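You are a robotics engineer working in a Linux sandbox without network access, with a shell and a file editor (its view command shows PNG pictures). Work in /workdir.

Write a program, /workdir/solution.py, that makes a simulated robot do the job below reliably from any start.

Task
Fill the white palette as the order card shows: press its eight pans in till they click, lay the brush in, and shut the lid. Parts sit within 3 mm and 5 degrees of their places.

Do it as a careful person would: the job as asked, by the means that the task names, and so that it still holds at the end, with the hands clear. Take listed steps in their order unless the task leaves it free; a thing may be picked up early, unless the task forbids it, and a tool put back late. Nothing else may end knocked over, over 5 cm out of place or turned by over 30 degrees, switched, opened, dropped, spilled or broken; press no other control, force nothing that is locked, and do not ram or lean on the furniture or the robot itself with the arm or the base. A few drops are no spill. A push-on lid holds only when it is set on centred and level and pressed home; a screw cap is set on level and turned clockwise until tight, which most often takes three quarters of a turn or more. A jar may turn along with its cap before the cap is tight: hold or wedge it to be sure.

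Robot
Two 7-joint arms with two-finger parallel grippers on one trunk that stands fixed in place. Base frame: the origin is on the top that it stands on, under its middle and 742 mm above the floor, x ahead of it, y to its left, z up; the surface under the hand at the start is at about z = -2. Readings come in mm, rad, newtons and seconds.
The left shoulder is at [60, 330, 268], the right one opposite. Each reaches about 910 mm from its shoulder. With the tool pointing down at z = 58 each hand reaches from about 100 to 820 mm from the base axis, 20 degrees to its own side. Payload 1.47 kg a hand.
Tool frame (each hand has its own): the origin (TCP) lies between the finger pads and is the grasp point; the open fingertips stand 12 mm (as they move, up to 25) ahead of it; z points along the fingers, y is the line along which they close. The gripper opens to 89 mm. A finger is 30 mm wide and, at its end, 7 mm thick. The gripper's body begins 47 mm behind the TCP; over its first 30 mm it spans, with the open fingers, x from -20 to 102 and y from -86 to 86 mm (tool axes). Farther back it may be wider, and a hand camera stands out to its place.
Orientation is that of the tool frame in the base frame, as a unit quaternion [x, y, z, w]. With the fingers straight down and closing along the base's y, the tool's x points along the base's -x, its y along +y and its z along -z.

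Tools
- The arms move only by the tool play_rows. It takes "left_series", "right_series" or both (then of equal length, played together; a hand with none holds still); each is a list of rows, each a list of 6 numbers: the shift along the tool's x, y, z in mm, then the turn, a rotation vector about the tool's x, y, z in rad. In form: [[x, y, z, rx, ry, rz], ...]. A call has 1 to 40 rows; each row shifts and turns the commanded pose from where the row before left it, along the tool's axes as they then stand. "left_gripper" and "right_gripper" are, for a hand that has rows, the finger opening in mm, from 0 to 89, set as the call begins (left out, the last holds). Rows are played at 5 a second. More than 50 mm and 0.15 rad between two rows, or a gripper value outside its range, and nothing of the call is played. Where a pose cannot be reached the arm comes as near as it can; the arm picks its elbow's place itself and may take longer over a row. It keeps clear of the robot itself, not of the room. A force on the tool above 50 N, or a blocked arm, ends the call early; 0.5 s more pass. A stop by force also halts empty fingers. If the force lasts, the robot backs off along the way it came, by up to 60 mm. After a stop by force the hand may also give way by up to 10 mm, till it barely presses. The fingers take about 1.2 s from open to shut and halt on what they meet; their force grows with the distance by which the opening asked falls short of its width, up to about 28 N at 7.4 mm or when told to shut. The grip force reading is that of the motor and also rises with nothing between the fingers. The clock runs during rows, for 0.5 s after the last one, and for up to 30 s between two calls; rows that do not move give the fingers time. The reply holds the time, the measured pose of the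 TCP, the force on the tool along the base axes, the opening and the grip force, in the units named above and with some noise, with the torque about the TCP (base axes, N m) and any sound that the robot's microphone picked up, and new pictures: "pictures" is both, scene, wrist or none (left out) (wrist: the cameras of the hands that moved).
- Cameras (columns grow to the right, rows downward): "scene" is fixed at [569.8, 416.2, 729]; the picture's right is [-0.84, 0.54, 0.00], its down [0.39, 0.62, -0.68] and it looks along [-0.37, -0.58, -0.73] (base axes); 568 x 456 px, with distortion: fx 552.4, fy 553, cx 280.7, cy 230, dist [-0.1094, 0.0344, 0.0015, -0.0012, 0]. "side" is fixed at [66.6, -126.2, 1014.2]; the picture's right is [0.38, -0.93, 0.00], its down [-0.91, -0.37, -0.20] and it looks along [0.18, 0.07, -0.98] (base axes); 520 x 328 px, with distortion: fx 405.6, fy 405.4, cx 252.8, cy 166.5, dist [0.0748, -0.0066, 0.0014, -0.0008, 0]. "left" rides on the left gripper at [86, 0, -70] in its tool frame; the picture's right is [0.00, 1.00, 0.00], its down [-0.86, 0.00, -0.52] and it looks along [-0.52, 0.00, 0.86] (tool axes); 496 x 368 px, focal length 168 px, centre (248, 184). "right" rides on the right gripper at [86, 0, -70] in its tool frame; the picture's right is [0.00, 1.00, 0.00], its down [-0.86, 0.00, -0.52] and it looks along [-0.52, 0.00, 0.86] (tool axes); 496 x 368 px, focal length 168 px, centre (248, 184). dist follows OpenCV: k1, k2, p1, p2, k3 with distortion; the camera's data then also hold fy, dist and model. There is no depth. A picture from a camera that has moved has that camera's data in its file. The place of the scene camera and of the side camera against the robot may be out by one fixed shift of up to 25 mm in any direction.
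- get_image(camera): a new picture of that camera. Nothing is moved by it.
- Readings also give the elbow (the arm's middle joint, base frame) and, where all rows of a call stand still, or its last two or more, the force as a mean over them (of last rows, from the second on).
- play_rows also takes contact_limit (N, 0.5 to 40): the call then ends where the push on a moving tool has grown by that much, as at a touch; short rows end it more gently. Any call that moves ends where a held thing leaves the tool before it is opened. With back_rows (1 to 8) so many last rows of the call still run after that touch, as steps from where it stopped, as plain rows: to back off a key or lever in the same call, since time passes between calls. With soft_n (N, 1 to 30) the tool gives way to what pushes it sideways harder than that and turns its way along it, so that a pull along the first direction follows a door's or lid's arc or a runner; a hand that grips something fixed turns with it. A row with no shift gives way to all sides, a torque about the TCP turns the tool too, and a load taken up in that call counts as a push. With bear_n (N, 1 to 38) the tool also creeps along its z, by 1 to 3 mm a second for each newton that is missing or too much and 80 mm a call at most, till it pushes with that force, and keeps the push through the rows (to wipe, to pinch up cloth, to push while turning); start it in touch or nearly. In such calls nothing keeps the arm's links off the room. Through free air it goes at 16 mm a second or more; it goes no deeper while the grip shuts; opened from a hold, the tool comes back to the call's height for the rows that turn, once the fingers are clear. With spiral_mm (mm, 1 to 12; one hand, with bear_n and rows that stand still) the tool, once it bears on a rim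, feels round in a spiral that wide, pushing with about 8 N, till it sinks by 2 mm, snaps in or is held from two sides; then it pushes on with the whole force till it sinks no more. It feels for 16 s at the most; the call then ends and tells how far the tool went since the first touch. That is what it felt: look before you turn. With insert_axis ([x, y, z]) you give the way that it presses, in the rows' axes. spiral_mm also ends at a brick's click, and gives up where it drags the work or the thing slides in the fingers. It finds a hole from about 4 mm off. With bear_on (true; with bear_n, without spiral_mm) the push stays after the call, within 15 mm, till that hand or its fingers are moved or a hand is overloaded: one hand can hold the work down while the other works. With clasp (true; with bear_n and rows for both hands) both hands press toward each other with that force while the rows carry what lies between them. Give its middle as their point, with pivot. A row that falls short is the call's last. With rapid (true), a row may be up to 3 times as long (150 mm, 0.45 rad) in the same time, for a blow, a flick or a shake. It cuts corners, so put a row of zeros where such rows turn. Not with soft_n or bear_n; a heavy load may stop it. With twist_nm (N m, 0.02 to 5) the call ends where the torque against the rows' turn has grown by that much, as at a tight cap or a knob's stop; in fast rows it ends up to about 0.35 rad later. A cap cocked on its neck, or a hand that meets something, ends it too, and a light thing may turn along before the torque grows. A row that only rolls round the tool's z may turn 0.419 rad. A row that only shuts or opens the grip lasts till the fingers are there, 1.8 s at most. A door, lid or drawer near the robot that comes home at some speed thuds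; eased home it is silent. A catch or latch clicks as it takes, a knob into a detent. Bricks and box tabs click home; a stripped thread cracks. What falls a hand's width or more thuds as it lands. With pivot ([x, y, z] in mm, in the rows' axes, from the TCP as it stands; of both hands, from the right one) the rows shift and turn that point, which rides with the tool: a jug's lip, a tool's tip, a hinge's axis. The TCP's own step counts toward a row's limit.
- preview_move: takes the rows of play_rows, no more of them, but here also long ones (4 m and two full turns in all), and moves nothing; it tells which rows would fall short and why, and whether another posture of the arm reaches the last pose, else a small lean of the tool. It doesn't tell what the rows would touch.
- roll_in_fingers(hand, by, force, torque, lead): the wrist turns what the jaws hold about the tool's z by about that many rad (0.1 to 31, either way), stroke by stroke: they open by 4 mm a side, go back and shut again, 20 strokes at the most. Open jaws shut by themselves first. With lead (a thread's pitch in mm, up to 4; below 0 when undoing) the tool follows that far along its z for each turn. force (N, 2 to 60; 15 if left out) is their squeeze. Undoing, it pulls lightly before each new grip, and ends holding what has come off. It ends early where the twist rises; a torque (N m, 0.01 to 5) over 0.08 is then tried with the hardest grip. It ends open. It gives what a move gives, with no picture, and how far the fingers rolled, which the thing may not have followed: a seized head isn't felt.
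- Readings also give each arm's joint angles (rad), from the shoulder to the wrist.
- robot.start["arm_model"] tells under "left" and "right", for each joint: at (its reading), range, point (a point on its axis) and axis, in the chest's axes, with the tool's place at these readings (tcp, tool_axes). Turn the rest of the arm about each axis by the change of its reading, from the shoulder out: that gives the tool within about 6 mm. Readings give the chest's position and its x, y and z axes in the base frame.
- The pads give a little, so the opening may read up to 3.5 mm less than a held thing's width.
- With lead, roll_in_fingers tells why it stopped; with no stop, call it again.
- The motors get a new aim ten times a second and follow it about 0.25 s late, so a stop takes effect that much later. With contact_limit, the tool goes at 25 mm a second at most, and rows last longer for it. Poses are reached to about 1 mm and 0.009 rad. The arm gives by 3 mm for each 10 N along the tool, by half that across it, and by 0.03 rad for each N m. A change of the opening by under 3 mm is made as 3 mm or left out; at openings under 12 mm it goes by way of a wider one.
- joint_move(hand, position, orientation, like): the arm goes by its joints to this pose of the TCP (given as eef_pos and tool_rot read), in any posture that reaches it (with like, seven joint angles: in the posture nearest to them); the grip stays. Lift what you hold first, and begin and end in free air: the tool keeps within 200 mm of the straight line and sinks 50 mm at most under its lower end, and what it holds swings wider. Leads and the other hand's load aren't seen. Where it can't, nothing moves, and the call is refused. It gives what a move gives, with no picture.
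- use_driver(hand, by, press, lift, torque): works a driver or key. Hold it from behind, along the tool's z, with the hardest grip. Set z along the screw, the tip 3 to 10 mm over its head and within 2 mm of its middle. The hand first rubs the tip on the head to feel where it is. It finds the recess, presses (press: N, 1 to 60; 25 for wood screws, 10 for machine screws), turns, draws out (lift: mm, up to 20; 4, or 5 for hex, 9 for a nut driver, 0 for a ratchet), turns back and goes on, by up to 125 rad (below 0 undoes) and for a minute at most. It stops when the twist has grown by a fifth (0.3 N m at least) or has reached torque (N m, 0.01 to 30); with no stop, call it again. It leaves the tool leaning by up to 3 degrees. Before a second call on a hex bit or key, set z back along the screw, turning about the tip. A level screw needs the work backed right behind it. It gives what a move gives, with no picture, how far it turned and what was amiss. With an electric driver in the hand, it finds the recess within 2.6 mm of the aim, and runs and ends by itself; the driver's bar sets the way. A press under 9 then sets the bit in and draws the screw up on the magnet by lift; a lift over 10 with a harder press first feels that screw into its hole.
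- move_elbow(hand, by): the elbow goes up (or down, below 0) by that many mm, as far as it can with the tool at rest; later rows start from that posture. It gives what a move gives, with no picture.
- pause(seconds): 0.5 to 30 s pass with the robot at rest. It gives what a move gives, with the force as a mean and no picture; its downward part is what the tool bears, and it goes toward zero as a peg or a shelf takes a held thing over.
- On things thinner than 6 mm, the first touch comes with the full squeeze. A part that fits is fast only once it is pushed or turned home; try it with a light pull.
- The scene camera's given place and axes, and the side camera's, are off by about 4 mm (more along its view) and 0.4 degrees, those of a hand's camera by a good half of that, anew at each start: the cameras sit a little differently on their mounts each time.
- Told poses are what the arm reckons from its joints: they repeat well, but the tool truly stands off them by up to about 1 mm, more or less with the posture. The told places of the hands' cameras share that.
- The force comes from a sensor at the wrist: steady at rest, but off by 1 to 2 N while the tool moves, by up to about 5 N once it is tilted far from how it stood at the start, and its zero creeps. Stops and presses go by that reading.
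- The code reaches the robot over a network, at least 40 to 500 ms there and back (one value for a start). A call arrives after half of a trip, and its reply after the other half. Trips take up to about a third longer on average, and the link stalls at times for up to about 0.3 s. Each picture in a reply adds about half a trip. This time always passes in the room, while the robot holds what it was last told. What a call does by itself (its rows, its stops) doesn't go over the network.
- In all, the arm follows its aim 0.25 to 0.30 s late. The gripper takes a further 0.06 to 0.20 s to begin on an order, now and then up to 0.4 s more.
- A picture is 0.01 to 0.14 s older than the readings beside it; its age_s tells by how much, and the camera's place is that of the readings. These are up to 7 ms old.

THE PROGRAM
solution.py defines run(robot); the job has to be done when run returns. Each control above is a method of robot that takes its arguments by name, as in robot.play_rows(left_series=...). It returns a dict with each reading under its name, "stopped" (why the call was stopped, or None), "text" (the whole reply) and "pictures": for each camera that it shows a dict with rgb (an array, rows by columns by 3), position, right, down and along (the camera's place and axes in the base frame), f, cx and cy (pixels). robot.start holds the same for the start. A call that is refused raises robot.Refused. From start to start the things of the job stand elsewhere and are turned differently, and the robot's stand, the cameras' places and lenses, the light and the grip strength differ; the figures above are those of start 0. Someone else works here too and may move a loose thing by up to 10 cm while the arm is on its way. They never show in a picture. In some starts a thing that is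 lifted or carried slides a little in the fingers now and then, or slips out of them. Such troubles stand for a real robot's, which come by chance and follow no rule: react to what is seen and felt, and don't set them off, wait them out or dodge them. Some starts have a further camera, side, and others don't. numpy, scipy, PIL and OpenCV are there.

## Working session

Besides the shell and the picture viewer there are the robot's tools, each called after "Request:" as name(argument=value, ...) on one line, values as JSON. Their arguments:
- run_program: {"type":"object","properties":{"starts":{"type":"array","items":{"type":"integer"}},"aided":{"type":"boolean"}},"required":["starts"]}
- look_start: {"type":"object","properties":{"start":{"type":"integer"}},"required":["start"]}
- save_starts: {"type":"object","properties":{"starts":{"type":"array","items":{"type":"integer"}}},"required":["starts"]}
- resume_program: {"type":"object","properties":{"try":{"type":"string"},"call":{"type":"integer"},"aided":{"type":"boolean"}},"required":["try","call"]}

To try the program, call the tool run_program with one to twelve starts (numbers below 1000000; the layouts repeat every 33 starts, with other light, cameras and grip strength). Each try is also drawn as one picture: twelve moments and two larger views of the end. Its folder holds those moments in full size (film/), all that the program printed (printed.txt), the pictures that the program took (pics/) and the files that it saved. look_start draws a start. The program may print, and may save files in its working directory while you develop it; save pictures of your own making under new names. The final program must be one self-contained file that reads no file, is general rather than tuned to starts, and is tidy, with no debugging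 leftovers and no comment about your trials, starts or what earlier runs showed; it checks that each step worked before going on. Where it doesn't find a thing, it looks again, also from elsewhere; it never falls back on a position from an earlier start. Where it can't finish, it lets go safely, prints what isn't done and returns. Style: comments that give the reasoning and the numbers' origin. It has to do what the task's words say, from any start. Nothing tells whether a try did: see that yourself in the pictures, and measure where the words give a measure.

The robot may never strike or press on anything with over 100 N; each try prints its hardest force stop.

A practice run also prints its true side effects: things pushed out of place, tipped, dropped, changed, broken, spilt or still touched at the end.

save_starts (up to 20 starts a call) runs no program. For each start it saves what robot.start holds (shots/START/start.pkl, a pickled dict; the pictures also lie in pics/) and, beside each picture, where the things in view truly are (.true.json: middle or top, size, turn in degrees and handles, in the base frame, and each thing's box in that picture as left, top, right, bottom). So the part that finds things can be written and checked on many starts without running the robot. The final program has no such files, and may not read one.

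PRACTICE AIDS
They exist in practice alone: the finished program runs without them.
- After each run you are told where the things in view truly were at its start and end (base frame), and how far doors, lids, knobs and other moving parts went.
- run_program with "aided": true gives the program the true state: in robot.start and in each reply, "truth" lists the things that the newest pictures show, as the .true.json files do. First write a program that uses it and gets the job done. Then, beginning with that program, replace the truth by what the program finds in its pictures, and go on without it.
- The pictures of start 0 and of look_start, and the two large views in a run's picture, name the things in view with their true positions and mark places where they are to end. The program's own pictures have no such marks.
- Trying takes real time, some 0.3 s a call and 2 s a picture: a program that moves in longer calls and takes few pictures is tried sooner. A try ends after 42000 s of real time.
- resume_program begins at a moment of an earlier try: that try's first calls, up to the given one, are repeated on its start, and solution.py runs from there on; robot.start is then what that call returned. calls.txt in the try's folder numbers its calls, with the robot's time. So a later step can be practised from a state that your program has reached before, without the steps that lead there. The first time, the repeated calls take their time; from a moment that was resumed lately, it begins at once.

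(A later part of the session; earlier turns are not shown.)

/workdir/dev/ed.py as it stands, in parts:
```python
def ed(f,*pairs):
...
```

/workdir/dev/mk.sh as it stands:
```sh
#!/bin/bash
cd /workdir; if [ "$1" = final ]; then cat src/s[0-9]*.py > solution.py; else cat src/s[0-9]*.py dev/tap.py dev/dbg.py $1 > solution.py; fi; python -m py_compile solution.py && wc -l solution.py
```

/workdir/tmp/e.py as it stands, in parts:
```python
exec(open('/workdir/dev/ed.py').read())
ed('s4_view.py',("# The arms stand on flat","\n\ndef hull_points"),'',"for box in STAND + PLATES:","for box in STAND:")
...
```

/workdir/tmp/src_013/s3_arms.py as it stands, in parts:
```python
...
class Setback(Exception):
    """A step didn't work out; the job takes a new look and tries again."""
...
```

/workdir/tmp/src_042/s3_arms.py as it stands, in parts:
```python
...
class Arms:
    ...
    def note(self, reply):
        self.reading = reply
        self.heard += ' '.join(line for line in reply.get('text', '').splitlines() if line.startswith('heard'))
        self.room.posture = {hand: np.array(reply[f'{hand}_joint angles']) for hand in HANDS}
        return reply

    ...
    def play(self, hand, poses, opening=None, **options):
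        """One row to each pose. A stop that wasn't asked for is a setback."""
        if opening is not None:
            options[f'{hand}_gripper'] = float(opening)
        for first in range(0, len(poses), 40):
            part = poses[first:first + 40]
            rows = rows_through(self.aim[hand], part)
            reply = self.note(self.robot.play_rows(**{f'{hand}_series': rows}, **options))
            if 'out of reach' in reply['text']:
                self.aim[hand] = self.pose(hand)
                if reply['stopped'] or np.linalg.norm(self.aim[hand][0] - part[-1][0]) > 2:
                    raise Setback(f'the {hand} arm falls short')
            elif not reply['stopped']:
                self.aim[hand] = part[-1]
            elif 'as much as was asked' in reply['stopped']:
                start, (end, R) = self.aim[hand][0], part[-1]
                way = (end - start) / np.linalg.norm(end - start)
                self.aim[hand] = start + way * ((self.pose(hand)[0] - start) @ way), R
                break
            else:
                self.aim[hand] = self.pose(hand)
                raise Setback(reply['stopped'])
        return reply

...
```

```bash
cd /workdir && sed -n '1,283p;326,$p' src/s5_scene.py
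```

```text
# =============================================================================================
# Vision: finding the things
# =============================================================================================
# Colours as multiples of the table's red, green and blue in the same picture, which cancels a
# camera's cast and exposure, each with the least and most that shade and light scale it by.
PAN_COLOURS = {'white': (1.36, 1.51, 1.75, .5, 1.4), 'pink': (1.38, .92, 1.32, .5, 1.4),
               'gold': (1.22, 1.08, .52, .5, 1.4), 'orange': (1.31, .73, .41, .5, 1.4),
               'teal': (.29, .91, 1.03, .5, 1.4), 'brown': (.63, .46, .41, .5, 1.4),
               'purple': (.72, .43, 1.17, .5, 1.4), 'black': (.32, .34, .42, .3, 1.5),
               'blue': (.35, .53, 1.47, .5, 1.4), 'green': (.85, 1.22, .43, .5, 1.4)}
COLOURS = {**PAN_COLOURS, 'handle': (1.24, 1.07, 1.27, .5, 1.25), 'table': (1., 1., 1., .35, 1.6)}
WHITE = np.array(COLOURS['white'][:3])
GAMMA = 2.2
# The arms stand on thin grey plates, which are in nobody's way but have the colour of black powder.
PLATES = [Box((50, 330 * side, 0), np.eye(3), (186, 136, 60)) for side in (1, -1)]


def tone(colour):
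    """Two measures of hue, and brightness, which counts less since shadows change it."""
    r, g, b = np.moveaxis(np.log(colour + .1), -1, 0)
    return np.stack([r - g, b - g, (r + g + b) / 9], -1)


def table_colour(view, room, known=None):
    """The bare table's colour in a view: midway between the arms, or once that is known, near the hand."""
    middle, half = ((250, 0), 150) if known is None else (view.p[:2], 1.1 * view.origin[2])
    ticks = np.linspace(-half, half, 70)
    points = grid(np.r_[middle, room.table], *np.eye(3)[:2], ticks, ticks)
    colours = view.sample(cv2.blur(view.rgb, (3, 3)), points)[view.sample(view.free, points) > .99]
    if known is not None:
        colours = colours[np.linalg.norm(tone(colours / known)[:, :2], axis=1) < .1]
    return np.median(colours, 0) if len(colours) > 100 or known is None else known


def label(view, table):
    """Give each pixel the nearest of the named colours; table is the table's colour in this view."""
    shades = []
    for name, (*colour, least, most) in COLOURS.items():
        if name not in PAN_COLOURS:  # burnt out, these would look just like white powder
            most = min(most, 230 / (colour[1] * table[1]))
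        shades.append(np.outer(np.geomspace(least, most, 8), colour))
    shades = np.concatenate(shades)
    # Sheen adds a little white light to a colour, and the camera clips what is brighter than 255.
    light = shades ** GAMMA
    shades = np.stack([shades, (light + .05 * light.mean(1, keepdims=True) * WHITE ** GAMMA) ** (1 / GAMMA)], 1)
    samples = tone(np.minimum(shades.reshape(-1, 3), 255 / table)).astype(np.float32)
    view.tones = tone(cv2.GaussianBlur(view.rgb, (0, 0), .6) / table).astype(np.float32)
    view.labels = (view.tones @ samples.T - (samples ** 2).sum(1) / 2).argmax(-1) // 16


def label_values(**parts):
    return np.array([parts.get(name, 0) for name in COLOURS], np.float32)


def powder_labels(name):
    """How much each label counts for a pan. Pale pink and warm white come close to the handle's colour."""
    return {name: 1, 'handle': .5 * (name in ('pink', 'white'))}


def lid_frame(room):
    """The black bars and the tab of the lid, whose glass hides nothing."""
    lid = room.lid()
    bars = [((side * 100, 3, 0), (12, 97, 15)) for side in (1, -1)]
    bars += [((0, 3 + side * 43, 0), (210, 12, 15)) for side in (1, -1)] + [((0, -47, 0), (36, 12, 15))]
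    return [Box(lid.at(*middle), lid.R, size) for middle, size in bars]


class TopView:
    """Labelled views laid on a level plane, each counting by how sharply it sees a cell."""

    def __init__(self, views, z, low, high, step, hidden=()):
        self.views, self.z, self.low, self.step = views, z, np.array(low, float), step
        self.points = grid(z * UP, *np.eye(3)[:2], np.arange(low[0], high[0], step), np.arange(low[1], high[1], step))
        self.pixels, self.weights = [], []
        for view in views:
            depth = ((self.points - view.origin) @ view.axes[:, 2]).clip(30)
            pixels_per_mm2 = (view.f ** 2 * (view.origin[2] - z) / depth ** 3).astype(np.float32)
            self.pixels.append(view.project(self.points).astype(np.float32))
            # Under 0.04 pixels per square mm a pan's colour is lost in the blur.
            free = lookup(view.without(hidden), self.pixels[-1]) > .99
            self.weights.append(free * (pixels_per_mm2 - .04).clip(0))
        self.seen = (sum(self.weights) > .005).astype(np.float32)

    def mean(self, images):
        total = sum(weight * lookup(image, pixels) for image, pixels, weight in zip(images, self.pixels, self.weights))
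        return self.seen * total / (sum(self.weights) + 1e-9)

    def share(self, **parts):
        """How much each cell shows of the named colours, each with the given weight."""
        return self.mean([label_values(**parts)[view.labels] for view in self.views])

    def contrast(self):
        """The logarithm of each cell's brightness against that of its surroundings."""
        bright = self.mean([3 * view.tones[..., 2] for view in self.views])
        return bright - self.blurred(bright, 100) / (self.blurred(self.seen, 100) + 1e-3)

    def sees(self, box):
        """The share of a thing's place that is in view."""
        points = box.p[:2] + patch(box.size) @ box.R[:2, :2].T
        return lookup(self.seen, (points - self.low) / self.step).mean()

    def hide(self, box, margin=2.):
        self.seen[(abs(box.local(self.points))[..., :2] < box.size[:2] / 2 + margin).all(2)] = 0

    def blurred(self, share, size):
        return cv2.blur(share, (int(size / self.step) | 1,) * 2, borderType=cv2.BORDER_CONSTANT)

    def gather(self, image, points, trials):
        """The means of an image's channels over the points, set at each trial's (x, y, yaw)."""
        R = turn(2, trials[:, 2])[:, :2, :2].astype(np.float32)
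        return lookup(image, (trials[:, None, :2] - self.low + points @ R.transpose(0, 2, 1)) / self.step).mean(1).T

    def match(self, pattern, where, spacing, angles):
        """Where a pattern, a list of (image, points), gathers the highest values: (score, x, y, yaw)."""
        pattern = [(np.dstack([image, self.seen]), points) for image, points in pattern]

        def score(trials):
            # What is partly hidden earns less, but what speaks against it counts nearly in full.
            return sum(np.minimum(2 * value / (seen + 1), 1.25 * value / (seen + .25))
                       for value, seen in (self.gather(image, points, trials) for image, points in pattern))

        return self.search(score, where, spacing, angles)

    def search(self, score, where, spacing, angles):
        """The best (score, x, y, yaw): first on a grid of that spacing, then ever more finely."""
        skip = max(int(spacing / self.step), 1)
        seeds = self.points[::skip, ::skip, :2][where[::skip, ::skip]]
        if not len(seeds):
            return 0., 0., 0., 0.
        trials = np.concatenate([np.c_[seeds, np.full(len(seeds), angle)] for angle in angles])
        best = trials[np.concatenate([score(part) for part in np.split(trials, len(angles))]).argmax()]
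        around = np.array(list(itertools.product(np.linspace(-1, 1, 7), repeat=3)))
        for scale in (1, .5, .25, .25):
            trials = best + around * scale * [spacing, spacing, angles[1] - angles[0]]
            scores = score(trials)
            best = trials[scores > scores.max() - .005].mean(0)
        return scores.max(), *best


def patch(size, middle=(0, 0), spacing=3.):
    """Points that fill a rectangle."""
    ticks = [np.linspace(-side / 2, side / 2, int(side / spacing) + 1 + (side > 0)) for side in size[:2]]
    return np.array(list(itertools.product(*ticks))) + middle


def border(size, spacing=3.):
    points = patch(size, spacing=spacing)
    return points[(abs(points) > np.array(size[:2]) / 2 - .01).any(1)]


def find_thing(top, name, near=None, on_table=True):
    """A pan, the brush or its stand as (score, Box); the top view's plane is where its colour lies."""
    if name == 'brush':
        share, face, size, sink = top.share(handle=1, pink=.8), HANDLE - [0, 1], BRUSH, 3
    elif name == 'stand':
        share, face, size, sink = top.share(black=1), BRUSH_STAND[:2], BRUSH_STAND, 2
    else:
        share, face, size, sink = top.share(**powder_labels(name)), PAN[:2] - 2, PAN, 4  # the rim is 1 mm wide
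    # Sheen makes the table look as grey as white powder and shade as dark as black, so these two also
    # go by how they stand out from what is round them: white by about 0.35, black by 0.8.
    if name == 'white':
        share *= (top.contrast() / .2).clip(0, 1)
    if name in ('black', 'stand'):
        share += (top.blurred(share, 12) > .2) * top.share(table=1) * (-top.contrast() / .2 - 1.5).clip(0, 1)
    # On a plate of its own colour only its rim sets the pan off, and nothing the stand.
    plate = np.float32(box_distance(top.points, PLATES * (name in ('black', 'stand'))) < 0)
    share *= 1 - plate * (name == 'stand')
    where = (top.blurred(share, face.min()) > .3) & (top.blurred(share * (1 - plate), 2 * face.max()) < .6)
    if near is not None:
        where &= np.linalg.norm(top.points[..., :2] - near.p[:2], axis=2) < 25
    pattern = [(share, patch(face - 2)), (-share * (.5 + 1.5 * plate), border(face + 3)),
               (-.5 * share * (1 - plate), border(face + 7)),
               (.5 * on_table * (top.share(table=1) - top.seen) * (1 - plate), border(face + 24, 6))]
    # The corner of something large passes for a thing that is half hidden, so what is in plain view goes first.
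    plain = (top.blurred(top.seen, face.max() + 20) > .9) & (near is None)
    for cells in (where & plain, where):
        score, x, y, yaw = top.match(pattern, cells, 4, np.radians(np.arange(0, 180, 12)))
        if score > .45:
            break
    if near is not None:
        yaw = near.yaw + wrap(yaw - near.yaw, np.pi)
    return score, Box((x, y, top.z - sink), turn(2, yaw), size)


def rim_gleam(view, pan):
    """By how much the edge of a pan's top that faces the camera is brighter than both its sides."""
    camera = pan.local(view.origin)
    across = abs(camera[:2]).argmax()
    outward, length = pan.R[:, across] * np.sign(camera[across]), PAN[1 - across]
    middle = pan.at(0, 0, PAN[2] / 2) + outward * PAN[across] / 2
    pixel = 1 / np.linalg.norm(view.project(middle + outward) - view.project(middle))
    ticks = pixel * np.arange(-7, 7.1, .5), length * np.linspace(-.35, .35, 9)
    points = grid(middle, outward, pan.R[:, 1 - across], *ticks)
    shade = np.log(view.sample(view.rgb, points).mean(2) + 20)
    return np.median((shade[:, 6:-6] - np.maximum(shade[:, :-12], shade[:, 12:])).max(1))


def find_face(top, size, where, favour, square, square_yaw):
    """A plain rectangle whose four edges lie in the same place in all views, as (score, x, y, yaw).

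    favour tells what to add for each cell, and square what to take off if it lies square to that yaw.
    """
    field = count = 0
    for view, pixels, weight in zip(top.views, top.pixels, top.weights):
        image = cv2.GaussianBlur(lookup(view.tones, pixels), (0, 0), .7) * np.float32([1, 1, 3])
        dy, dx = np.gradient(image, axis=(0, 1))
        slope, seen = np.sqrt((dx * dx + dy * dy).sum(2)) + 1e-6, np.float32(weight > .05)
        # An edge's direction goes by the doubled angle, so it doesn't matter which side is brighter.
        # Its strength levels off above 3 % a mm, so a faint edge counts nearly as much as a stark one.
        edges = np.dstack([(dx * dx - dy * dy).sum(2), (2 * dx * dy).sum(2), slope ** 2])
        field, count = field + edges * (seen / slope / (slope + .03))[..., None], count + seen
    field = np.dstack([field / count.clip(2)[..., None], favour, square]).astype(np.float32)
    sides = [(sense, patch(size[:2] * along, side * size[:2] * along[::-1] / 2, 2))
             for sense, along in ((1, (0, 1)), (-1, (1, 0))) for side in (1, -1)]

    def score(trials):
        doubled = np.stack([np.cos(2 * trials[:, 2]), np.sin(2 * trials[:, 2])])
        fits = np.array([sense * (top.gather(field, points, trials)[:2] * doubled).sum(0) for sense, points in sides])
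        busy, bonus, malus = top.gather(field, patch(size - 9), trials)[2:]
        askew = abs(wrap(trials[:, 2] - square_yaw, np.pi / 2))
        return (fits.mean(0) + fits.min(0) - busy) / 2 + bonus - malus * (2 - 4 * askew).clip(0, 1)

    return top.search(score, where & (top.blurred(field[..., 2], 30) > .2), 2, np.radians(np.arange(0, 180, 10)))


def find_dropped_pan(views, room, name, low, high, hidden):
    """A pan with any face up as (score, Box); the size tells how it lies.

    Its bare metal mirrors the room and has no colour of its own, so it is found by its outline.
    It may lie on the table or, on the palette, in a hollow, on the deck or on other pans.
    """
    top = TopView(views, room.table + 9, low, high, 1.2, [*hidden, room.deck(12), *lid_frame(room)])
    score, pan = find_thing(top, name)
    found = [(.45 * score, pan)]  # colour alone has the last word only where no outline is clear
    for order, ground in itertools.product(([0, 1, 2], [2, 1, 0], [2, 0, 1]), (0, 4, 9, 14)):
        size = PAN[order]
        top = TopView(views, room.table + ground + size[2], low, high, 1., hidden)
        below = top.points * [1, 1, 0] + (room.table + 9) * UP
        beside = box_distance(below, [room.deck()])
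        seated = box_distance(below, map(room.seat, room.filled)) < 2
        # Powder speaks for or against it. The metal and the palette share white and black with powders,
        # though, and the palette's lines make rectangles of their own, above all the wells.
        foreign = top.share(**{colour: 1 for colour in PAN_COLOURS if colour not in (name, 'white')})
        own = top.share(**{name: name not in ('white', 'black')})
        favour = .25 * own - (foreign - .5).clip(0) - seated * (ground < 9)
        square = .15 * (beside < 30) + .4 * np.maximum(top.share(black=1) * (beside < 0), seated)
        score, x, y, yaw = find_face(top, size, beside < 15 if ground else beside > 3, favour, square * (1 - own),
                                     room.palette.yaw)
        ground = max(ground, DECK[2]) * room.over_deck(np.array([x, y, 0]))
        found.append((score, Box((x, y, room.table + ground + size[2] / 2), turn(2, yaw), size)))
    return max(found, key=lambda pair: pair[0])


def shows_white(views, pan):
    """Whether a grey pan that lies flat on the table shows white powder rather than its bare bottom.

    From every side the powder is 1.35 to 1.7 times as bright as the table round it, whereas the
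    metal mirrors now a lamp and now a dark corner.
    """
    face, ring = [pan.at(0, 0, PAN[2] / 2) + points @ pan.R[:, :2].T for points in (patch(PAN - 11), border(PAN + 26))]
    evidence = 0
    for view in views:
        gain = 3 * np.subtract(*(np.median(view.sample(view.tones, points)[:, 2]) for points in (face, ring)))
        evidence += view.sample(view.free, ring).min() * np.clip(1.15 - 10 * abs(gain - np.log(1.5)), -1, .6)
    return evidence > 0


def faces_forward(views, pan, name):
    """Whether the powder is on the face to which the pan's thinnest axis points."""
    thin, evidence = pan.size.argmin(), 0
    if name == 'white' and thin == 2:
        return shows_white(views, pan)
    face = np.insert(patch(np.delete(pan.size, thin) - 11), thin, PAN[2] / 2, axis=1) @ pan.R.T
    for view in views:
        facing = pan.local(view.origin)[thin] / np.linalg.norm(view.origin - pan.p)
        points = pan.p + np.sign(facing) * face
        share = view.sample(label_values(**powder_labels(name))[view.labels], points).mean()
        evidence += facing * view.sample(view.free, points).min() * (share - .35)
    return evidence >= 0


def rectangle(middle, size, bright):
    """The four edges of a rectangle on the deck, bright outside (1) or inside (-1)."""
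    corner = [np.r_[middle + size * [a, b] / 2, DECK[2]] for a, b in ((-1, -1), (1, -1), (1, 1), (-1, 1))]
    outward = [(0, -1, 0), (1, 0, 0), (0, 1, 0), (-1, 0, 0)]
    return [edge(corner[i], corner[(i + 1) % 4], bright * np.array(outward[i]), 2 if i % 2 else 3) for i in range(4)]


def fit_palette(views, room, palette, hidden=()):
    """The palette's exact pose from the edges of its deck, or None if they aren't there."""
    # The hinge blurs the edges at the back, and the pans hide those of their wells.
    sides = [side for outline in (rectangle((0, TROUGH_V), TROUGH, 1), rectangle((0, 0), DECK[:2], -1))
             for side in outline[:2] + outline[3:]]
    for well, u in enumerate(WELL_U):
        sides += rectangle((u, WELL_V), WELL, 1) * (well not in room.filled)
    sides, hidden = np.concatenate(sides), [*hidden] + [room.seat(well, 5) for well in room.filled]
    edges, sights = {}, []
    for view in views:
        # Where the camera sees much of the white wall under an edge, it seems shifted: leave it out.
        ray = palette.local(view.origin) - sides[:, 0]
        edges[view] = sides[(ray * sides[:, 2]).sum(1) > -.25 * ray[:, 2]]
        # White differs most from the table in blue; blur leaves edges in place only in linear light.
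        sights.append((view, 255 * (view.rgb[..., 2] / 255) ** GAMMA, view.without(hidden)))

    def pose(x):
        return palette.p + x[:3], palette.R @ turn(2, x[3] / 100)

    def outline(x, view):
        p, R = pose(x)
        return edges[view] @ R.T + np.outer([1, 0, 0], p)

    x, found, count = fit_outline(sights, outline, np.zeros(4), 30, (4, 2, 1.5))
    share = .5 if len(views) == 1 else .3  # several views never quite agree
    return Box(*pose(x), DECK) if found > share * count + 10 else None


def find_lid_angle(views, room):
    """The angle at which the lid's black frame, a wall 3 mm thick, lies on dark lines in the views."""
    bars = [edge((side * 101.5, -42, 0), (side * 101.5, 20, 0), (1, 0, 0)) for side in (1, -1)]
    bars = np.concatenate(bars + [edge((-100, -42, 0), (100, -42, 0), (0, 1, 0), 4)])
    angles = np.linspace(0, LID_STOP, 136)
    lids = [room.lid(angle) for angle in angles]
    points = np.array([lid.p + bars[:, 0] @ lid.R.T for lid in lids])
    ahead = points + np.array([bars[:, 1] @ lid.R.T for lid in lids])
    score = count = 0
    for view in views:
        at = view.project(points)
        across = (view.project(ahead) - at)[..., ::-1] * [1, -1]
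        depth = ((points - view.origin) @ view.axes[:, 2:]).clip(30)
        across *= (7 * view.f / depth + 1) / (np.linalg.norm(across, axis=2, keepdims=True) + 1e-9)
        lines = np.stack([at - across, at, at + across])
        left, middle, right = lookup(np.log(view.rgb.mean(2) + 20), lines)
        seen = lookup(view.free, lines).min(0) > .99
        score, count = score + (seen * (np.minimum(left, right) - middle).clip(0, .7)).sum(1), count + seen.sum(1)
    return angles[ndimage.gaussian_filter1d(score / (count + 40), 1.5).argmax()]


def card_at(distance, yaw, along=0.):
    """The card's face as a Box whose origin is the middle of its foot, with v up the slope."""
    R = turn(2, yaw - np.pi / 2)
    return Box(R @ [along, distance, 0], R @ turn(0, CARD_SLOPE), (CARD_WIDTH, CARD_LENGTH, 0))


def find_card(views, table):
    """The order card, which leans across the table, from its row of swatches: (score, face)."""
    inked = np.concatenate([patch(SWATCH - 12, (u, SWATCH_V), 24) for u in SWATCH_U]
                           + [patch((230, 0), (0, v), 30) for v in (186, 222)])  # the brush's dark ground
    blank = np.concatenate([patch((0, 50), (u, SWATCH_V), 17) for u in np.r_[SWATCH_U - 22.2, 180]]
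                           + [patch((330, 0), (0, v), 30) for v in (95, 171)]
                           + [patch((30, 30), (u, 204), 15) for u in (-150, 150)])
    pattern = np.c_[np.r_[inked, blank], np.zeros(len(inked) + len(blank))]
    images = [np.dstack([np.log(view.rgb.min(2) + 30) * view.free, view.free]) for view in views]

    def best_of(trials):
        R = turn(2, trials[:, 1] - np.pi / 2)
        local = pattern @ turn(0, CARD_SLOPE).T + np.c_[trials[:, [2, 0]], np.full(len(R), table)][:, None]
        points, scores = local @ R.transpose(0, 2, 1), 0
        for view, image in zip(views, images):
            values = view.sample(image, points)
            (ink, ink_seen), (paper, paper_seen) = values[:, :len(inked)].mean(1).T, values[:, len(inked):].mean(1).T
            # Paper is evenly bright, unlike a mix of table, wall and things.
            mean = paper / (paper_seen + 1e-6)
            uneven = abs(values[:, len(inked):, 0] - mean[:, None] * values[:, len(inked):, 1]).mean(1)
            scores = scores + ((mean - ink / (ink_seen + 1e-6)) * ink_seen * paper_seen - 1.5 * uneven).clip(0)
        return scores.max(), *trials[scores.argmax()]

    places = np.array(list(itertools.product(np.arange(380., 640, 8), [0], np.arange(-500., 500, 7))))
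    best = max(best_of(places + [0, yaw, 0]) for yaw in np.radians(np.arange(-27, 28, 3)))
    around = np.array(list(itertools.product(np.linspace(-1, 1, 9), repeat=3)))
    for scale in (1, 1, .4):
        best = best_of(best[1:] + around * scale * [10, .03, 16])
    face = card_at(*best[1:])
    face.p[2] = table
    return best[0], face


def read_card(views, face):
    """The colours of the swatches from left to right, or None if one is hidden in all views."""
    colours = []
    for u in SWATCH_U:
        swatch, paper = [face.p + np.c_[points, 0 * points[:, 0]] @ face.R.T for points in
                         (patch(SWATCH - 18, (u, SWATCH_V)), patch((80, 110), (u, SWATCH_V - 15)))]
        seen, view = max(((view.sample(view.free, swatch).mean() / np.linalg.norm(view.origin - swatch[0]), view)
                          for view in views), key=lambda pair: pair[0])
        if not seen:
            return None
        # The face is lit otherwise than the table; its paper, as white as the white powder, tells how.
        white = np.percentile(view.sample(view.rgb, paper), 88, axis=0) / WHITE
        colours.append(np.median(view.sample(view.rgb, swatch)[view.sample(view.free, swatch) > 0], 0) / white)
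    known = tone(np.array([colour[:3] for colour in PAN_COLOURS.values()]))
    chosen = linear_sum_assignment(((tone(np.array(colours))[:, None] - known) ** 2).sum(2))[1]
    return [list(PAN_COLOURS)[i] for i in chosen]


def find_cartons(views, table, low, high):
    """Boxes round whatever looks like cardboard both at its foot and 85 mm higher."""
    tops = [TopView(views, table + height, low, high, 5.) for height in (0, 85)]
    brown = [(view.tones @ [1, -1, 0] > .2).astype(np.float32) for view in views]  # cardboard has 0.45, the table 0
    foot, top = [top.mean(brown) > .5 for top in tops]
    # Pans of like colour cover up to 60 cells. Closing bridges the white labels, and opening removes
    # a pan that touches a carton.
    patches = ndimage.label(foot)[0]
    foot &= np.bincount(patches.ravel())[patches] > 80
    solid = ndimage.binary_closing(foot, iterations=7) & ndimage.binary_closing(top | (tops[1].seen == 0), iterations=7)
    blobs, count = ndimage.label(ndimage.binary_opening(solid, iterations=4))
    cells, sharpness, cartons = tops[0].points, sum(tops[0].weights), []
    for blob in range(1, count + 1):
        boxes = []
        for R in turn(2, np.radians(np.arange(0, 90, 3))):
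            local = cells[blobs == blob] @ R
            boxes.append(Box(R @ (local.min(0) + local.max(0)) / 2 + 55 * UP, R, np.ptp(local, axis=0) + [20, 20, 116]))
        # A blob's far side is vague, so the best box is the one that takes in least of what is seen sharply.
        cartons.append(min(boxes, key=lambda box: sharpness[box_distance(cells, [box]) < 0].sum()))
    return cartons
```

```bash
cd /workdir && python - <<'E'
exec(open('/workdir/dev/ed.py').read())
ed('s3_arms.py', """            reply = self.note(self.robot.play_rows(**{f'{hand}_series': rows}, **options))
""", """            try:
                reply = self.note(self.robot.play_rows(**{f'{hand}_series': rows}, **options))
            except self.robot.Refused as refusal:
                raise Setback(refusal) from None
""")
E
dev/mk.sh final; awk 'length>120' solution.py; grep -n -i -E "truth|open\(|pickle|trial|start [0-9]|run [0-9]|earlier|debug|TODO" solution.py | cut -c1-140; python -m pyflakes solution.py 2>&1 | head
```

```text
2186 solution.py
480:        trial = room.changed(posture={**room.posture, other: park})
481:        found = best_posture(trial, hand, p, R, tool, ignore)
485:            q = follow(trial, hand, found[0], R, p + np.outer([.25, .5, .75, 1], far * way), tool, ignore)
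632:        trial = room.changed(lid_angle=angle)
634:        pick = plan_onward_pick(trial, name, places) if lies_flat(room, name) else NO_OPTION
636:        aside = plan_any_pick(trial, name, min(pick.cost, best.cost - swing) - later)
699:        q, trial = reach.posture, room.changed(posture={**room.posture, OTHER[hand]: reach.other})
701:            trial.lid_angle, p = angle + .12 * sense, lid_push(room, angle, sense < 0, u, R)
702:            q = follow(trial, hand, q, R, [p - 30 * R[:, 2], p], hand_spheres(0), ('deck',))
1018:    trials = np.array(list(itertools.product(np.arange(-9, 9.1, 1.5), repeat=3)))
1019:    pixels = view.project(edges[:, 0] - (trials @ view.R.T)[:, None])
1023:                                      trials[contrast.argmax()], 30, (3, 1.5))
1134:    def gather(self, image, points, trials):
1135:        """The means of an image's channels over the points, set at each trial's (x, y, yaw)."""
1136:        R = turn(2, trials[:, 2])[:, :2, :2].astype(np.float32)
1137:        return lookup(image, (trials[:, None, :2] - self.low + points @ R.transpose(0, 2, 1)) / self.step).mean(1).T
1143:        def score(trials):
1146:                       for value, seen in (self.gather(image, points, trials) for image, points in pattern))
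1156:        trials = np.concatenate([np.c_[seeds, np.full(len(seeds), angle)] for angle in angles])
1157:        best = trials[np.concatenate([score(part) for part in np.split(trials, len(angles))]).argmax()]
1160:            trials = best + around * scale * [spacing, spacing, angles[1] - angles[0]]
1161:            scores = score(trials)
1162:            best = trials[scores > scores.max() - .005].mean(0)
1242:    def score(trials):
1243:        doubled = np.stack([np.cos(2 * trials[:, 2]), np.sin(2 * trials[:, 2])])
1244:        fits = np.array([sense * (top.gather(field, points, trials)[:2] * doubled).sum(0) for sense, points in sides])
1245:        busy, bonus, malus = top.gather(field, patch(size - 9), trials)[2:]
1246:        askew = abs(wrap(trials[:, 2] - square_yaw, np.pi / 2))
1422:    def best_of(trials):
1423:        R = turn(2, trials[:, 1] - np.pi / 2)
1424:        local = pattern @ turn(0, CARD_SLOPE).T + np.c_[trials[:, [2, 0]], np.full(len(R), table)][:, None]
1433:        return scores.max(), *trials[scores.argmax()]
1914:        Some chance goes to the rival, an offset from the target by an earlier measurement.
python3.13: No module named pyflakes
```

Request:
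run_program(starts=[244,245,246,247,248,249,250,251])

```text
start 244: the program ran to its end; ended at 809 s after 500 calls; force stops 0; side effects: none; picture: runs/044_start244/film.png
truly, at the start (base frame, mm): refill palette middle [397.0, 230.0, 3.0], turned 78.0 degrees; double brush middle [307.0, 67.0, 3.0], turned -27.0 degrees; white eyeshadow pan middle [317.0, -210.0, 2.0], turned -173.0 degrees; pink eyeshadow pan middle [347.0, 433.0, 2.0], turned 79.0 degrees; gold eyeshadow pan middle [391.0, 527.0, 2.0], turned -149.0 degrees; orange eyeshadow pan middle [153.0, -108.0, 2.0], turned 128.0 degrees; teal eyeshadow pan middle [212.0, 511.0, 2.0], turned -37.0 degrees; brown eyeshadow pan middle [254.0, 208.0, 2.0], turned 68.0 degrees; purple eyeshadow pan middle [149.0, 220.0, 2.0], turned 88.0 degrees; black eyeshadow pan middle [286.0, 307.0, 2.0], turned -78.0 degrees; order card middle [606.0, 100.0, 129.0], turned -92.0 degrees; blue eyeshadow pan middle [291.0, 359.0, 2.0], turned -101.0 degrees; carton of empty palettes middle [673.0, 585.0, 52.0], turned -104.0 degrees; green eyeshadow pan middle [289.0, -47.0, 2.0], turned -98.0 degrees; refill palette lid middle [318.0, 247.0, 40.0], turned to 125.8 degrees (shut 0.0, open 135.0); brush stand middle [245.0, -151.0, 4.0], turned -10.0 degrees
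truly, at the end (base frame, mm): refill palette middle [398.0, 231.0, 3.0], turned 78.0 degrees; double brush middle [376.0, 235.0, 7.0], turned 78.0 degrees; white eyeshadow pan middle [402.0, 144.0, 6.0], turned 78.0 degrees; pink eyeshadow pan middle [407.0, 167.0, 6.0], turned 78.0 degrees; gold eyeshadow pan middle [412.0, 191.0, 6.0], turned -102.0 degrees; orange eyeshadow pan middle [417.0, 214.0, 6.0], turned -102.0 degrees; teal eyeshadow pan middle [422.0, 238.0, 6.0], turned -102.0 degrees; brown eyeshadow pan middle [428.0, 261.0, 6.0], turned 78.0 degrees; purple eyeshadow pan middle [433.0, 285.0, 6.0], turned 78.0 degrees; black eyeshadow pan middle [438.0, 308.0, 6.0], turned -103.0 degrees
truly, parts that move: refill palette lid turns from 0 (shut) to 135 (open) degrees: 125.8 at the start, -0 to 131 on the way, -0 at the end
Setback: the palette isn't where it was
Setback: the brush lies askew
Setback: the fingers missed the brush one
The palette is filled and shut.

start 245: the program ran to its end; ended at 734 s after 377 calls; force stops 0; side effects: none; picture: runs/044_start245/film.png
truly, at the start (base frame, mm): refill palette middle [316.0, -245.0, 5.0], turned 36.0 degrees; double brush middle [125.0, -506.0, 5.0], turned -57.0 degrees; white eyeshadow pan middle [156.0, -603.0, 4.0], turned 128.0 degrees; pink eyeshadow pan middle [126.0, -205.0, 4.0], turned 31.0 degrees; gold eyeshadow pan middle [180.0, -156.0, 4.0], turned -125.0 degrees; orange eyeshadow pan middle [434.0, -471.0, 4.0], turned 142.0 degrees; teal eyeshadow pan middle [31.0, 146.0, 4.0], turned 161.0 degrees; brown eyeshadow pan middle [152.0, -376.0, 4.0], turned -89.0 degrees; purple eyeshadow pan middle [194.0, -491.0, 4.0], turned -44.0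 degrees; black eyeshadow pan middle [96.0, -91.0, 4.0], turned 37.0 degrees; order card middle [532.0, -54.0, 132.0], turned -72.0 degrees; refill palette lid middle [269.0, -179.0, 42.0], turned to 125.8 degrees (shut 0.0, open 135.0); carton of empty palettes middle [406.0, 320.0, 54.0], turned -79.0 degrees; brush stand middle [326.0, -527.0, 7.0], turned 15.0 degrees
truly, at the end (base frame, mm): refill palette middle [317.0, -244.0, 5.0], turned 36.0 degrees; double brush middle [305.0, -225.0, 9.0], turned 36.0 degrees; white eyeshadow pan middle [262.0, -312.0, 8.0], turned 36.0 degrees; pink eyeshadow pan middle [281.0, -298.0, 8.0], turned -144.0 degrees; gold eyeshadow pan middle [301.0, -284.0, 8.0], turned 36.0 degrees; orange eyeshadow pan middle [320.0, -270.0, 8.0], turned -144.0 degrees; teal eyeshadow pan middle [340.0, -256.0, 8.0], turned 36.0 degrees; brown eyeshadow pan middle [359.0, -241.0, 8.0], turned -144.0 degrees; purple eyeshadow pan middle [378.0, -227.0, 8.0], turned 36.0 degrees; black eyeshadow pan middle [398.0, -213.0, 8.0], turned 36.0 degrees; blotter cup middle [-10.0, 750.0, 44.0], turned -55.0 degrees; carton of blotters middle [306.0, 666.0, 49.0], turned -84.0 degrees
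truly, parts that move: refill palette lid turns from 0 (shut) to 135 (open) degrees: 125.8 at the start, -0 to 130 on the way, -0 at the end
The palette is filled and shut.

start 246: the program ran to its end; ended at 537 s after 333 calls; force stops 0; side effects: none; picture: runs/044_start246/film.png
truly, at the start (base frame, mm): refill palette middle [358.0, 123.0, -4.0], turned -91.0 degrees; double brush middle [176.0, 4.0, -4.0], turned -4.0 degrees; white eyeshadow pan middle [99.0, -197.0, -5.0], turned 89.0 degrees; pink eyeshadow pan middle [334.0, 394.0, -5.0], turned -173.0 degrees; gold eyeshadow pan middle [280.0, 498.0, -5.0], turned -82.0 degrees; orange eyeshadow pan middle [162.0, -64.0, -5.0], turned -101.0 degrees; teal eyeshadow pan middle [174.0, 176.0, -5.0], turned -80.0 degrees; brown eyeshadow pan middle [290.0, -98.0, -5.0], turned -179.0 degrees; purple eyeshadow pan middle [248.0, 83.0, -5.0], turned -31.0 degrees; black eyeshadow pan middle [347.0, 514.0, -5.0], turned 144.0 degrees; refill palette lid middle [438.0, 121.0, 33.0], turned to 125.8 degrees (shut 0.0, open 135.0); order card middle [592.0, 197.0, 123.0], turned -105.0 degrees; carton of empty palettes middle [645.0, 561.0, 45.0], turned -106.0 degrees; blue eyeshadow pan middle [255.0, 351.0, -5.0], turned -103.0 degrees; green eyeshadow pan middle [237.0, -55.0, -5.0], turned -100.0 degrees; carton of brushes middle [439.0, -325.0, 35.0], turned -91.0 degrees
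truly, at the end (base frame, mm): refill palette middle [358.0, 122.0, -4.0], turned -91.0 degrees; double brush middle [381.0, 122.0, 0.0], turned -91.0 degrees; white eyeshadow pan middle [337.0, 207.0, -1.0], turned 89.0 degrees; pink eyeshadow pan middle [337.0, 183.0, -1.0], turned 89.0 degrees; gold eyeshadow pan middle [336.0, 159.0, -1.0], turned 89.0 degrees; orange eyeshadow pan middle [336.0, 135.0, -1.0], turned -91.0 degrees; teal eyeshadow pan middle [336.0, 111.0, -1.0], turned 89.0 degrees; brown eyeshadow pan middle [335.0, 87.0, -1.0], turned -91.0 degrees; purple eyeshadow pan middle [335.0, 63.0, -1.0], turned 88.0 degrees; black eyeshadow pan middle [334.0, 39.0, -1.0], turned 89.0 degrees
truly, parts that move: refill palette lid turns from 0 (shut) to 135 (open) degrees: 125.8 at the start, -0 to 130.5 on the way, -0 at the end
The palette is filled and shut.

start 247: the program ran to its end; ended at 658 s after 369 calls; force stops 0; side effects: none; picture: runs/044_start247/film.png
truly, at the start (base frame, mm): refill palette middle [425.0, -105.0, 2.0], turned -85.0 degrees; double brush middle [164.0, -215.0, 2.0], turned 167.0 degrees; white eyeshadow pan middle [101.0, 26.0, 1.0], turned -153.0 degrees; pink eyeshadow pan middle [228.0, -16.0, 1.0], turned 57.0 degrees; gold eyeshadow pan middle [201.0, 269.0, 1.0], turned 21.0 degrees; orange eyeshadow pan middle [308.0, -35.0, 1.0], turned 59.0 degrees; teal eyeshadow pan middle [107.0, 182.0, 1.0], turned -81.0 degrees; brown eyeshadow pan middle [331.0, -470.0, 1.0], turned -153.0 degrees; purple eyeshadow pan middle [205.0, -284.0, 1.0], turned 3.0 degrees; black eyeshadow pan middle [260.0, 57.0, 1.0], turned -78.0 degrees; refill palette lid middle [505.0, -99.0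, 38.0], turned to 125.8 degrees (shut 0.0, open 135.0); order card middle [594.0, 28.0, 128.0], turned -74.0 degrees; carton of empty palettes middle [480.0, 433.0, 51.0], turned -85.0 degrees; green eyeshadow pan middle [329.0, -291.0, 1.0], turned -79.0 degrees; blue eyeshadow pan middle [196.0, 93.0, 1.0], turned -82.0 degrees; brush stand middle [322.0, -403.0, 3.0], turned 9.0 degrees
truly, at the end (base frame, mm): refill palette middle [421.0, -105.0, 2.0], turned -87.0 degrees; double brush middle [443.0, -104.0, 6.0], turned 93.0 degrees; white eyeshadow pan middle [395.0, -22.0, 5.0], turned -87.0 degrees; pink eyeshadow pan middle [396.0, -46.0, 5.0], turned 92.0 degrees; gold eyeshadow pan middle [397.0, -70.0, 5.0], turned -88.0 degrees; orange eyeshadow pan middle [398.0, -94.0, 5.0], turned 93.0 degrees; teal eyeshadow pan middle [399.0, -118.0, 5.0], turned -87.0 degrees; brown eyeshadow pan middle [400.0, -142.0, 5.0], turned -88.0 degrees; purple eyeshadow pan middle [401.0, -166.0, 5.0], turned -87.0 degrees; black eyeshadow pan middle [402.0, -190.0, 5.0], turned -87.0 degrees; carton of blotters middle [413.0, 787.0, 46.0], turned -90.0 degrees
truly, parts that move: refill palette lid turns from 0 (shut) to 135 (open) degrees: 125.8 at the start, -0 to 134.6 on the way, -0 at the end
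The palette is filled and shut.

start 248: the program ran to its end; ended at 648 s after 346 calls; force stops 0; side effects: none; picture: runs/044_start248/film.png
truly, at the start (base frame, mm): refill palette middle [268.0, 144.0, -4.0], turned 112.0 degrees; double brush middle [30.0, -109.0, -4.0], turned 157.0 degrees; white eyeshadow pan middle [347.0, -143.0, -5.0], turned -86.0 degrees; pink eyeshadow pan middle [440.0, 273.0, -5.0], turned 163.0 degrees; gold eyeshadow pan middle [287.0, 399.0, -5.0], turned -83.0 degrees; orange eyeshadow pan middle [433.0, 52.0, -5.0], turned 28.0 degrees; teal eyeshadow pan middle [137.0, 230.0, -5.0], turned -102.0 degrees; brown eyeshadow pan middle [184.0, 2.0, -5.0], turned -83.0 degrees; purple eyeshadow pan middle [106.0, -53.0, -5.0], turned -9.0 degrees; black eyeshadow pan middle [243.0, 532.0, -5.0], turned -158.0 degrees; refill palette lid middle [193.0, 115.0, 33.0], turned to 125.8 degrees (shut 0.0, open 135.0); carton of empty palettes middle [591.0, 584.0, 45.0], turned -99.0 degrees; green eyeshadow pan middle [266.0, -81.0, -5.0], turned -93.0 degrees; order card middle [620.0, 215.0, 123.0], turned -96.0 degrees; blue eyeshadow pan middle [232.0, 324.0, -5.0], turned -96.0 degrees; brush stand middle [232.0, -188.0, -3.0], turned -5.0 degrees
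truly, at the end (base frame, mm): refill palette middle [268.0, 144.0, -4.0], turned 112.0 degrees; double brush middle [248.0, 135.0, 0.0], turned 112.0 degrees; white eyeshadow pan middle [320.0, 75.0, -1.0], turned -68.0 degrees; pink eyeshadow pan middle [311.0, 97.0, -1.0], turned -68.0 degrees; gold eyeshadow pan middle [302.0, 119.0, -1.0], turned -68.0 degrees; orange eyeshadow pan middle [293.0, 142.0, -1.0], turned 112.0 degrees; teal eyeshadow pan middle [284.0, 164.0, -1.0], turned 112.0 degrees; brown eyeshadow pan middle [275.0, 186.0, -1.0], turned 112.0 degrees; purple eyeshadow pan middle [266.0, 208.0, -1.0], turned -68.0 degrees; black eyeshadow pan middle [257.0, 231.0, -1.0], turned 112.0 degrees
truly, parts that move: refill palette lid turns from 0 (shut) to 135 (open) degrees: 125.8 at the start, -0 to 135 on the way, -0 at the end
The palette is filled and shut.

start 249: the program ran to its end; ended at 677 s after 380 calls; force stops 0; side effects: none; picture: runs/044_start249/film.png
truly, at the start (base frame, mm): refill palette middle [168.0, 85.0, -2.0], turned -18.0 degrees; double brush middle [319.0, -55.0, -2.0], turned -162.0 degrees; white eyeshadow pan middle [249.0, -385.0, -3.0], turned 175.0 degrees; pink eyeshadow pan middle [188.0, 346.0, -3.0], turned -71.0 degrees; gold eyeshadow pan middle [214.0, 235.0, -3.0], turned -99.0 degrees; orange eyeshadow pan middle [249.0, -168.0, -3.0], turned -101.0 degrees; teal eyeshadow pan middle [360.0, 323.0, -3.0], turned -149.0 degrees; brown eyeshadow pan middle [50.0, -137.0, -3.0], turned 50.0 degrees; purple eyeshadow pan middle [98.0, -19.0, -3.0], turned -164.0 degrees; black eyeshadow pan middle [379.0, 150.0, -3.0], turned -14.0 degrees; order card middle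 [582.0, 3.0, 125.0], turned -98.0 degrees; carton of empty palettes middle [573.0, 429.0, 47.0], turned -101.0 degrees; refill palette lid middle [194.0, 161.0, 35.0], turned to 125.8 degrees (shut 0.0, open 135.0); blue eyeshadow pan middle [204.0, 184.0, -3.0], turned -98.0 degrees; green eyeshadow pan middle [222.0, -221.0, -3.0], turned -95.0 degrees
truly, at the end (base frame, mm): refill palette middle [168.0, 85.0, -2.0], turned -18.0 degrees; double brush middle [175.0, 106.0, 2.0], turned -19.0 degrees; white eyeshadow pan middle [82.0, 90.0, 2.0], turned 161.0 degrees; pink eyeshadow pan middle [104.0, 82.0, 2.0], turned 162.0 degrees; gold eyeshadow pan middle [127.0, 75.0, 2.0], turned -18.0 degrees; orange eyeshadow pan middle [150.0, 67.0, 2.0], turned 161.0 degrees; teal eyeshadow pan middle [173.0, 60.0, 2.0], turned -19.0 degrees; brown eyeshadow pan middle [195.0, 52.0, 2.0], turned -19.0 degrees; purple eyeshadow pan middle [218.0, 44.0, 2.0], turned -19.0 degrees; black eyeshadow pan middle [241.0, 37.0, 2.0], turned 162.0 degrees; blotter cup middle [346.0, 983.0, 37.0], turned -77.0 degrees
truly, parts that move: refill palette lid turns from 0 (shut) to 135 (open) degrees: 125.8 at the start, -0 to 135 on the way, -0 at the end
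The palette is filled and shut.

start 250: the program ran to its end; ended at 639 s after 343 calls; force stops 0; side effects: none; picture: runs/044_start250/film.png
truly, at the start (base frame, mm): refill palette middle [269.0, 209.0, 2.0], turned -93.0 degrees; double brush middle [382.0, -179.0, 2.0], turned 73.0 degrees; white eyeshadow pan middle [156.0, -236.0, 1.0], turned 40.0 degrees; pink eyeshadow pan middle [424.0, 194.0, 1.0], turned -175.0 degrees; gold eyeshadow pan middle [194.0, 429.0, 1.0], turned 1.0 degrees; orange eyeshadow pan middle [297.0, 390.0, 1.0], turned 51.0 degrees; teal eyeshadow pan middle [378.0, 402.0, 1.0], turned -113.0 degrees; brown eyeshadow pan middle [222.0, 59.0, 1.0], turned -71.0 degrees; purple eyeshadow pan middle [153.0, -52.0, 1.0], turned -63.0 degrees; black eyeshadow pan middle [203.0, 546.0, 1.0], turned 126.0 degrees; order card middle [609.0, 199.0, 128.0], turned -92.0 degrees; refill palette lid middle [350.0, 205.0, 38.0], turned to 125.8 degrees (shut 0.0, open 135.0); green eyeshadow pan middle [287.0, -21.0, 1.0], turned -90.0 degrees; carton of brushes middle [535.0, -250.0, 41.0], turned -81.0 degrees; brush stand middle [259.0, -131.0, 3.0], turned -2.0 degrees
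truly, at the end (base frame, mm): refill palette middle [269.0, 210.0, 2.0], turned -93.0 degrees; double brush middle [291.0, 209.0, 6.0], turned 87.0 degrees; white eyeshadow pan middle [251.0, 295.0, 5.0], turned -93.0 degrees; pink eyeshadow pan middle [250.0, 271.0, 5.0], turned -93.0 degrees; gold eyeshadow pan middle [249.0, 247.0, 5.0], turned -93.0 degrees; orange eyeshadow pan middle [247.0, 223.0, 5.0], turned -93.0 degrees; teal eyeshadow pan middle [246.0, 199.0, 5.0], turned -93.0 degrees; brown eyeshadow pan middle [245.0, 175.0, 5.0], turned 87.0 degrees; purple eyeshadow pan middle [244.0, 151.0, 5.0], turned 87.0 degrees; black eyeshadow pan middle [243.0, 127.0, 5.0], turned 87.0 degrees
truly, parts that move: refill palette lid turns from 0 (shut) to 135 (open) degrees: 125.8 at the start, -0 to 131 on the way, -0 at the end
The palette is filled and shut.

start 251: the program ran to its end; ended at 1760 s after 750 calls; force stops 0; side effects: none; picture: runs/044_start251/film.png
truly, at the start (base frame, mm): refill palette middle [205.0, 140.0, 1.0], turned 95.0 degrees; double brush middle [256.0, -227.0, 1.0], turned -143.0 degrees; white eyeshadow pan middle [60.0, 67.0, 0.0], turned -95.0 degrees; pink eyeshadow pan middle [177.0, 455.0, 0.0], turned 140.0 degrees; gold eyeshadow pan middle [214.0, 367.0, 0.0], turned -39.0 degrees; orange eyeshadow pan middle [387.0, 260.0, 0.0], turned 146.0 degrees; teal eyeshadow pan middle [329.0, 525.0, 0.0], turned -55.0 degrees; brown eyeshadow pan middle [346.0, 32.0, 0.0], turned 111.0 degrees; purple eyeshadow pan middle [101.0, 122.0, 0.0], turned -174.0 degrees; black eyeshadow pan middle [-21.0, 391.0, 0.0], turned -27.0 degrees; order card middle [574.0, 165.0, 128.0],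 turned -87.0 degrees; carton of brushes middle [548.0, -192.0, 40.0], turned -72.0 degrees; green eyeshadow pan middle [268.0, -4.0, 0.0], turned -81.0 degrees; brush stand middle [257.0, -116.0, 2.0], turned 7.0 degrees; refill palette lid middle [125.0, 132.0, 38.0], turned to 125.8 degrees (shut 0.0, open 135.0); carton of empty palettes middle [449.0, 713.0, 50.0], turned -87.0 degrees
truly, at the end (base frame, mm): refill palette middle [206.0, 140.0, 1.0], turned 95.0 degrees; double brush middle [256.0, -227.0, 1.0], turned -143.0 degrees; white eyeshadow pan middle [236.0, 58.0, 4.0], turned -85.0 degrees; pink eyeshadow pan middle [234.0, 82.0, 4.0], turned 95.0 degrees; gold eyeshadow pan middle [231.0, 106.0, 4.0], turned -85.0 degrees; orange eyeshadow pan middle [229.0, 130.0, 4.0], turned 95.0 degrees; teal eyeshadow pan middle [227.0, 154.0, 4.0], turned -84.0 degrees; brown eyeshadow pan middle [225.0, 178.0, 4.0], turned 95.0 degrees; purple eyeshadow pan middle [222.0, 202.0, 4.0], turned 95.0 degrees; black eyeshadow pan middle [-21.0, 391.0, 0.0], turned -27.0 degrees; carton of empty palettes middle [449.0, 713.0, 50.0], turned -87.0 degrees
truly, parts that move: refill palette lid turns from 0 (shut) to 135 (open) degrees: 125.8 at the start, 45.7 to 130.3 on the way, 130.3 at the end
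Setback: neither hand can reach the black one
Setback: the left arm finds no free way
Setback: the black one isn't to be found
Setback: the left arm finds no free way
Setback: the left arm finds no free way
Setback: the left arm finds no free way
Setback: the left arm finds no free way
Setback: the hand is stopped on its way to the white one
Setback: the right arm finds no free way
Setback: neither hand can reach the black one
Setback: the right arm finds no free way
Setback: neither hand can reach the black one
Setback: neither hand can reach the black one
Setback: neither hand can reach the black one
Setback: neither hand can reach the black one
Not done: the black pan, the brush, the lid
```

```bash
cd /workdir; cp -r src tmp/src_044; cp solution.py tmp/solution_044.py; dev/mk.sh; grep -E "# plan black|notice.*black" runs/040_start218/log.txt | cut -c1-250 | tail -12
```

```text
2292 solution.py
   # notice brush:2:[ 256. -228.] stand:2:[ 257. -115.] white:1:[59. 66.] pink:2:[178. 456.] gold:1:[216. 366.] orange:2:[386. 259.] teal:2:[329. 525.] brown:2:[347.  32.] purple:2:[102. 122.] black:2:[-21. 390.] blue:2:[151. 384.] green:2:[269.  -5.
   # plan black c3.46 l q0 t-0.45 s-10 ASIDE open48 lid 126 1.5s
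   # plan black c3.46 l q0 t-0.45 s-10 ASIDE open48 lid 100 1.2s
   # plan black c3.46 l q0 t-0.45 s-10 ASIDE open48 lid 100 1.0s
   # plan black c3.46 l q0 t-0.45 s-10 ASIDE open48 lid 100 1.0s
   # plan black c0.30 r q0 t0.00 s-4 final open48 lid 100 0.2s
   # notice black:2:[331. 269.]
```

Request:
run_program(starts=[251])

```text
start 251: the program ran to its end; ended at 1292 s after 612 calls; force stops 0; side effects: none; picture: runs/045_start251/film.png
truly, at the start (base frame, mm): refill palette middle [205.0, 140.0, 1.0], turned 95.0 degrees; double brush middle [256.0, -227.0, 1.0], turned -143.0 degrees; white eyeshadow pan middle [60.0, 67.0, 0.0], turned -95.0 degrees; pink eyeshadow pan middle [177.0, 455.0, 0.0], turned 140.0 degrees; gold eyeshadow pan middle [214.0, 367.0, 0.0], turned -39.0 degrees; orange eyeshadow pan middle [387.0, 260.0, 0.0], turned 146.0 degrees; teal eyeshadow pan middle [329.0, 525.0, 0.0], turned -55.0 degrees; brown eyeshadow pan middle [346.0, 32.0, 0.0], turned 111.0 degrees; purple eyeshadow pan middle [101.0, 122.0, 0.0], turned -174.0 degrees; black eyeshadow pan middle [-21.0, 391.0, 0.0], turned -27.0 degrees; order card middle [574.0, 165.0, 128.0], turned -87.0 degrees; carton of brushes middle [548.0, -192.0, 40.0], turned -72.0 degrees; green eyeshadow pan middle [268.0, -4.0, 0.0], turned -81.0 degrees; brush stand middle [257.0, -116.0, 2.0], turned 7.0 degrees; refill palette lid middle [125.0, 132.0, 38.0], turned to 125.8 degrees (shut 0.0, open 135.0); carton of empty palettes middle [449.0, 713.0, 50.0], turned -87.0 degrees
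truly, at the end (base frame, mm): refill palette middle [205.0, 140.0, 1.0], turned 95.0 degrees; double brush middle [256.0, -227.0, 1.0], turned -143.0 degrees; white eyeshadow pan middle [235.0, 59.0, 4.0], turned -85.0 degrees; pink eyeshadow pan middle [233.0, 82.0, 4.0], turned 95.0 degrees; gold eyeshadow pan middle [231.0, 106.0, 4.0], turned 95.0 degrees; orange eyeshadow pan middle [228.0, 130.0, 4.0], turned 95.0 degrees; teal eyeshadow pan middle [226.0, 154.0, 4.0], turned -85.0 degrees; brown eyeshadow pan middle [224.0, 178.0, 4.0], turned 95.0 degrees; purple eyeshadow pan middle [222.0, 202.0, 4.0], turned 95.0 degrees; black eyeshadow pan middle [-21.0, 391.0, 0.0], turned -27.0 degrees; carton of empty palettes middle [449.0, 713.0, 50.0], turned -87.0 degrees
truly, parts that move: refill palette lid turns from 0 (shut) to 135 (open) degrees: 125.8 at the start, 100.7 to 128.7 on the way, 101.6 at the end
the right arm finds no free way [322, 399]; neither hand can reach the black one [338, 366, 381, 428, '..10']; the left arm finds no free way [366, 465]; Not done: the black pan, the brush, the lid [596];
time 1291.9 cpu 251
```

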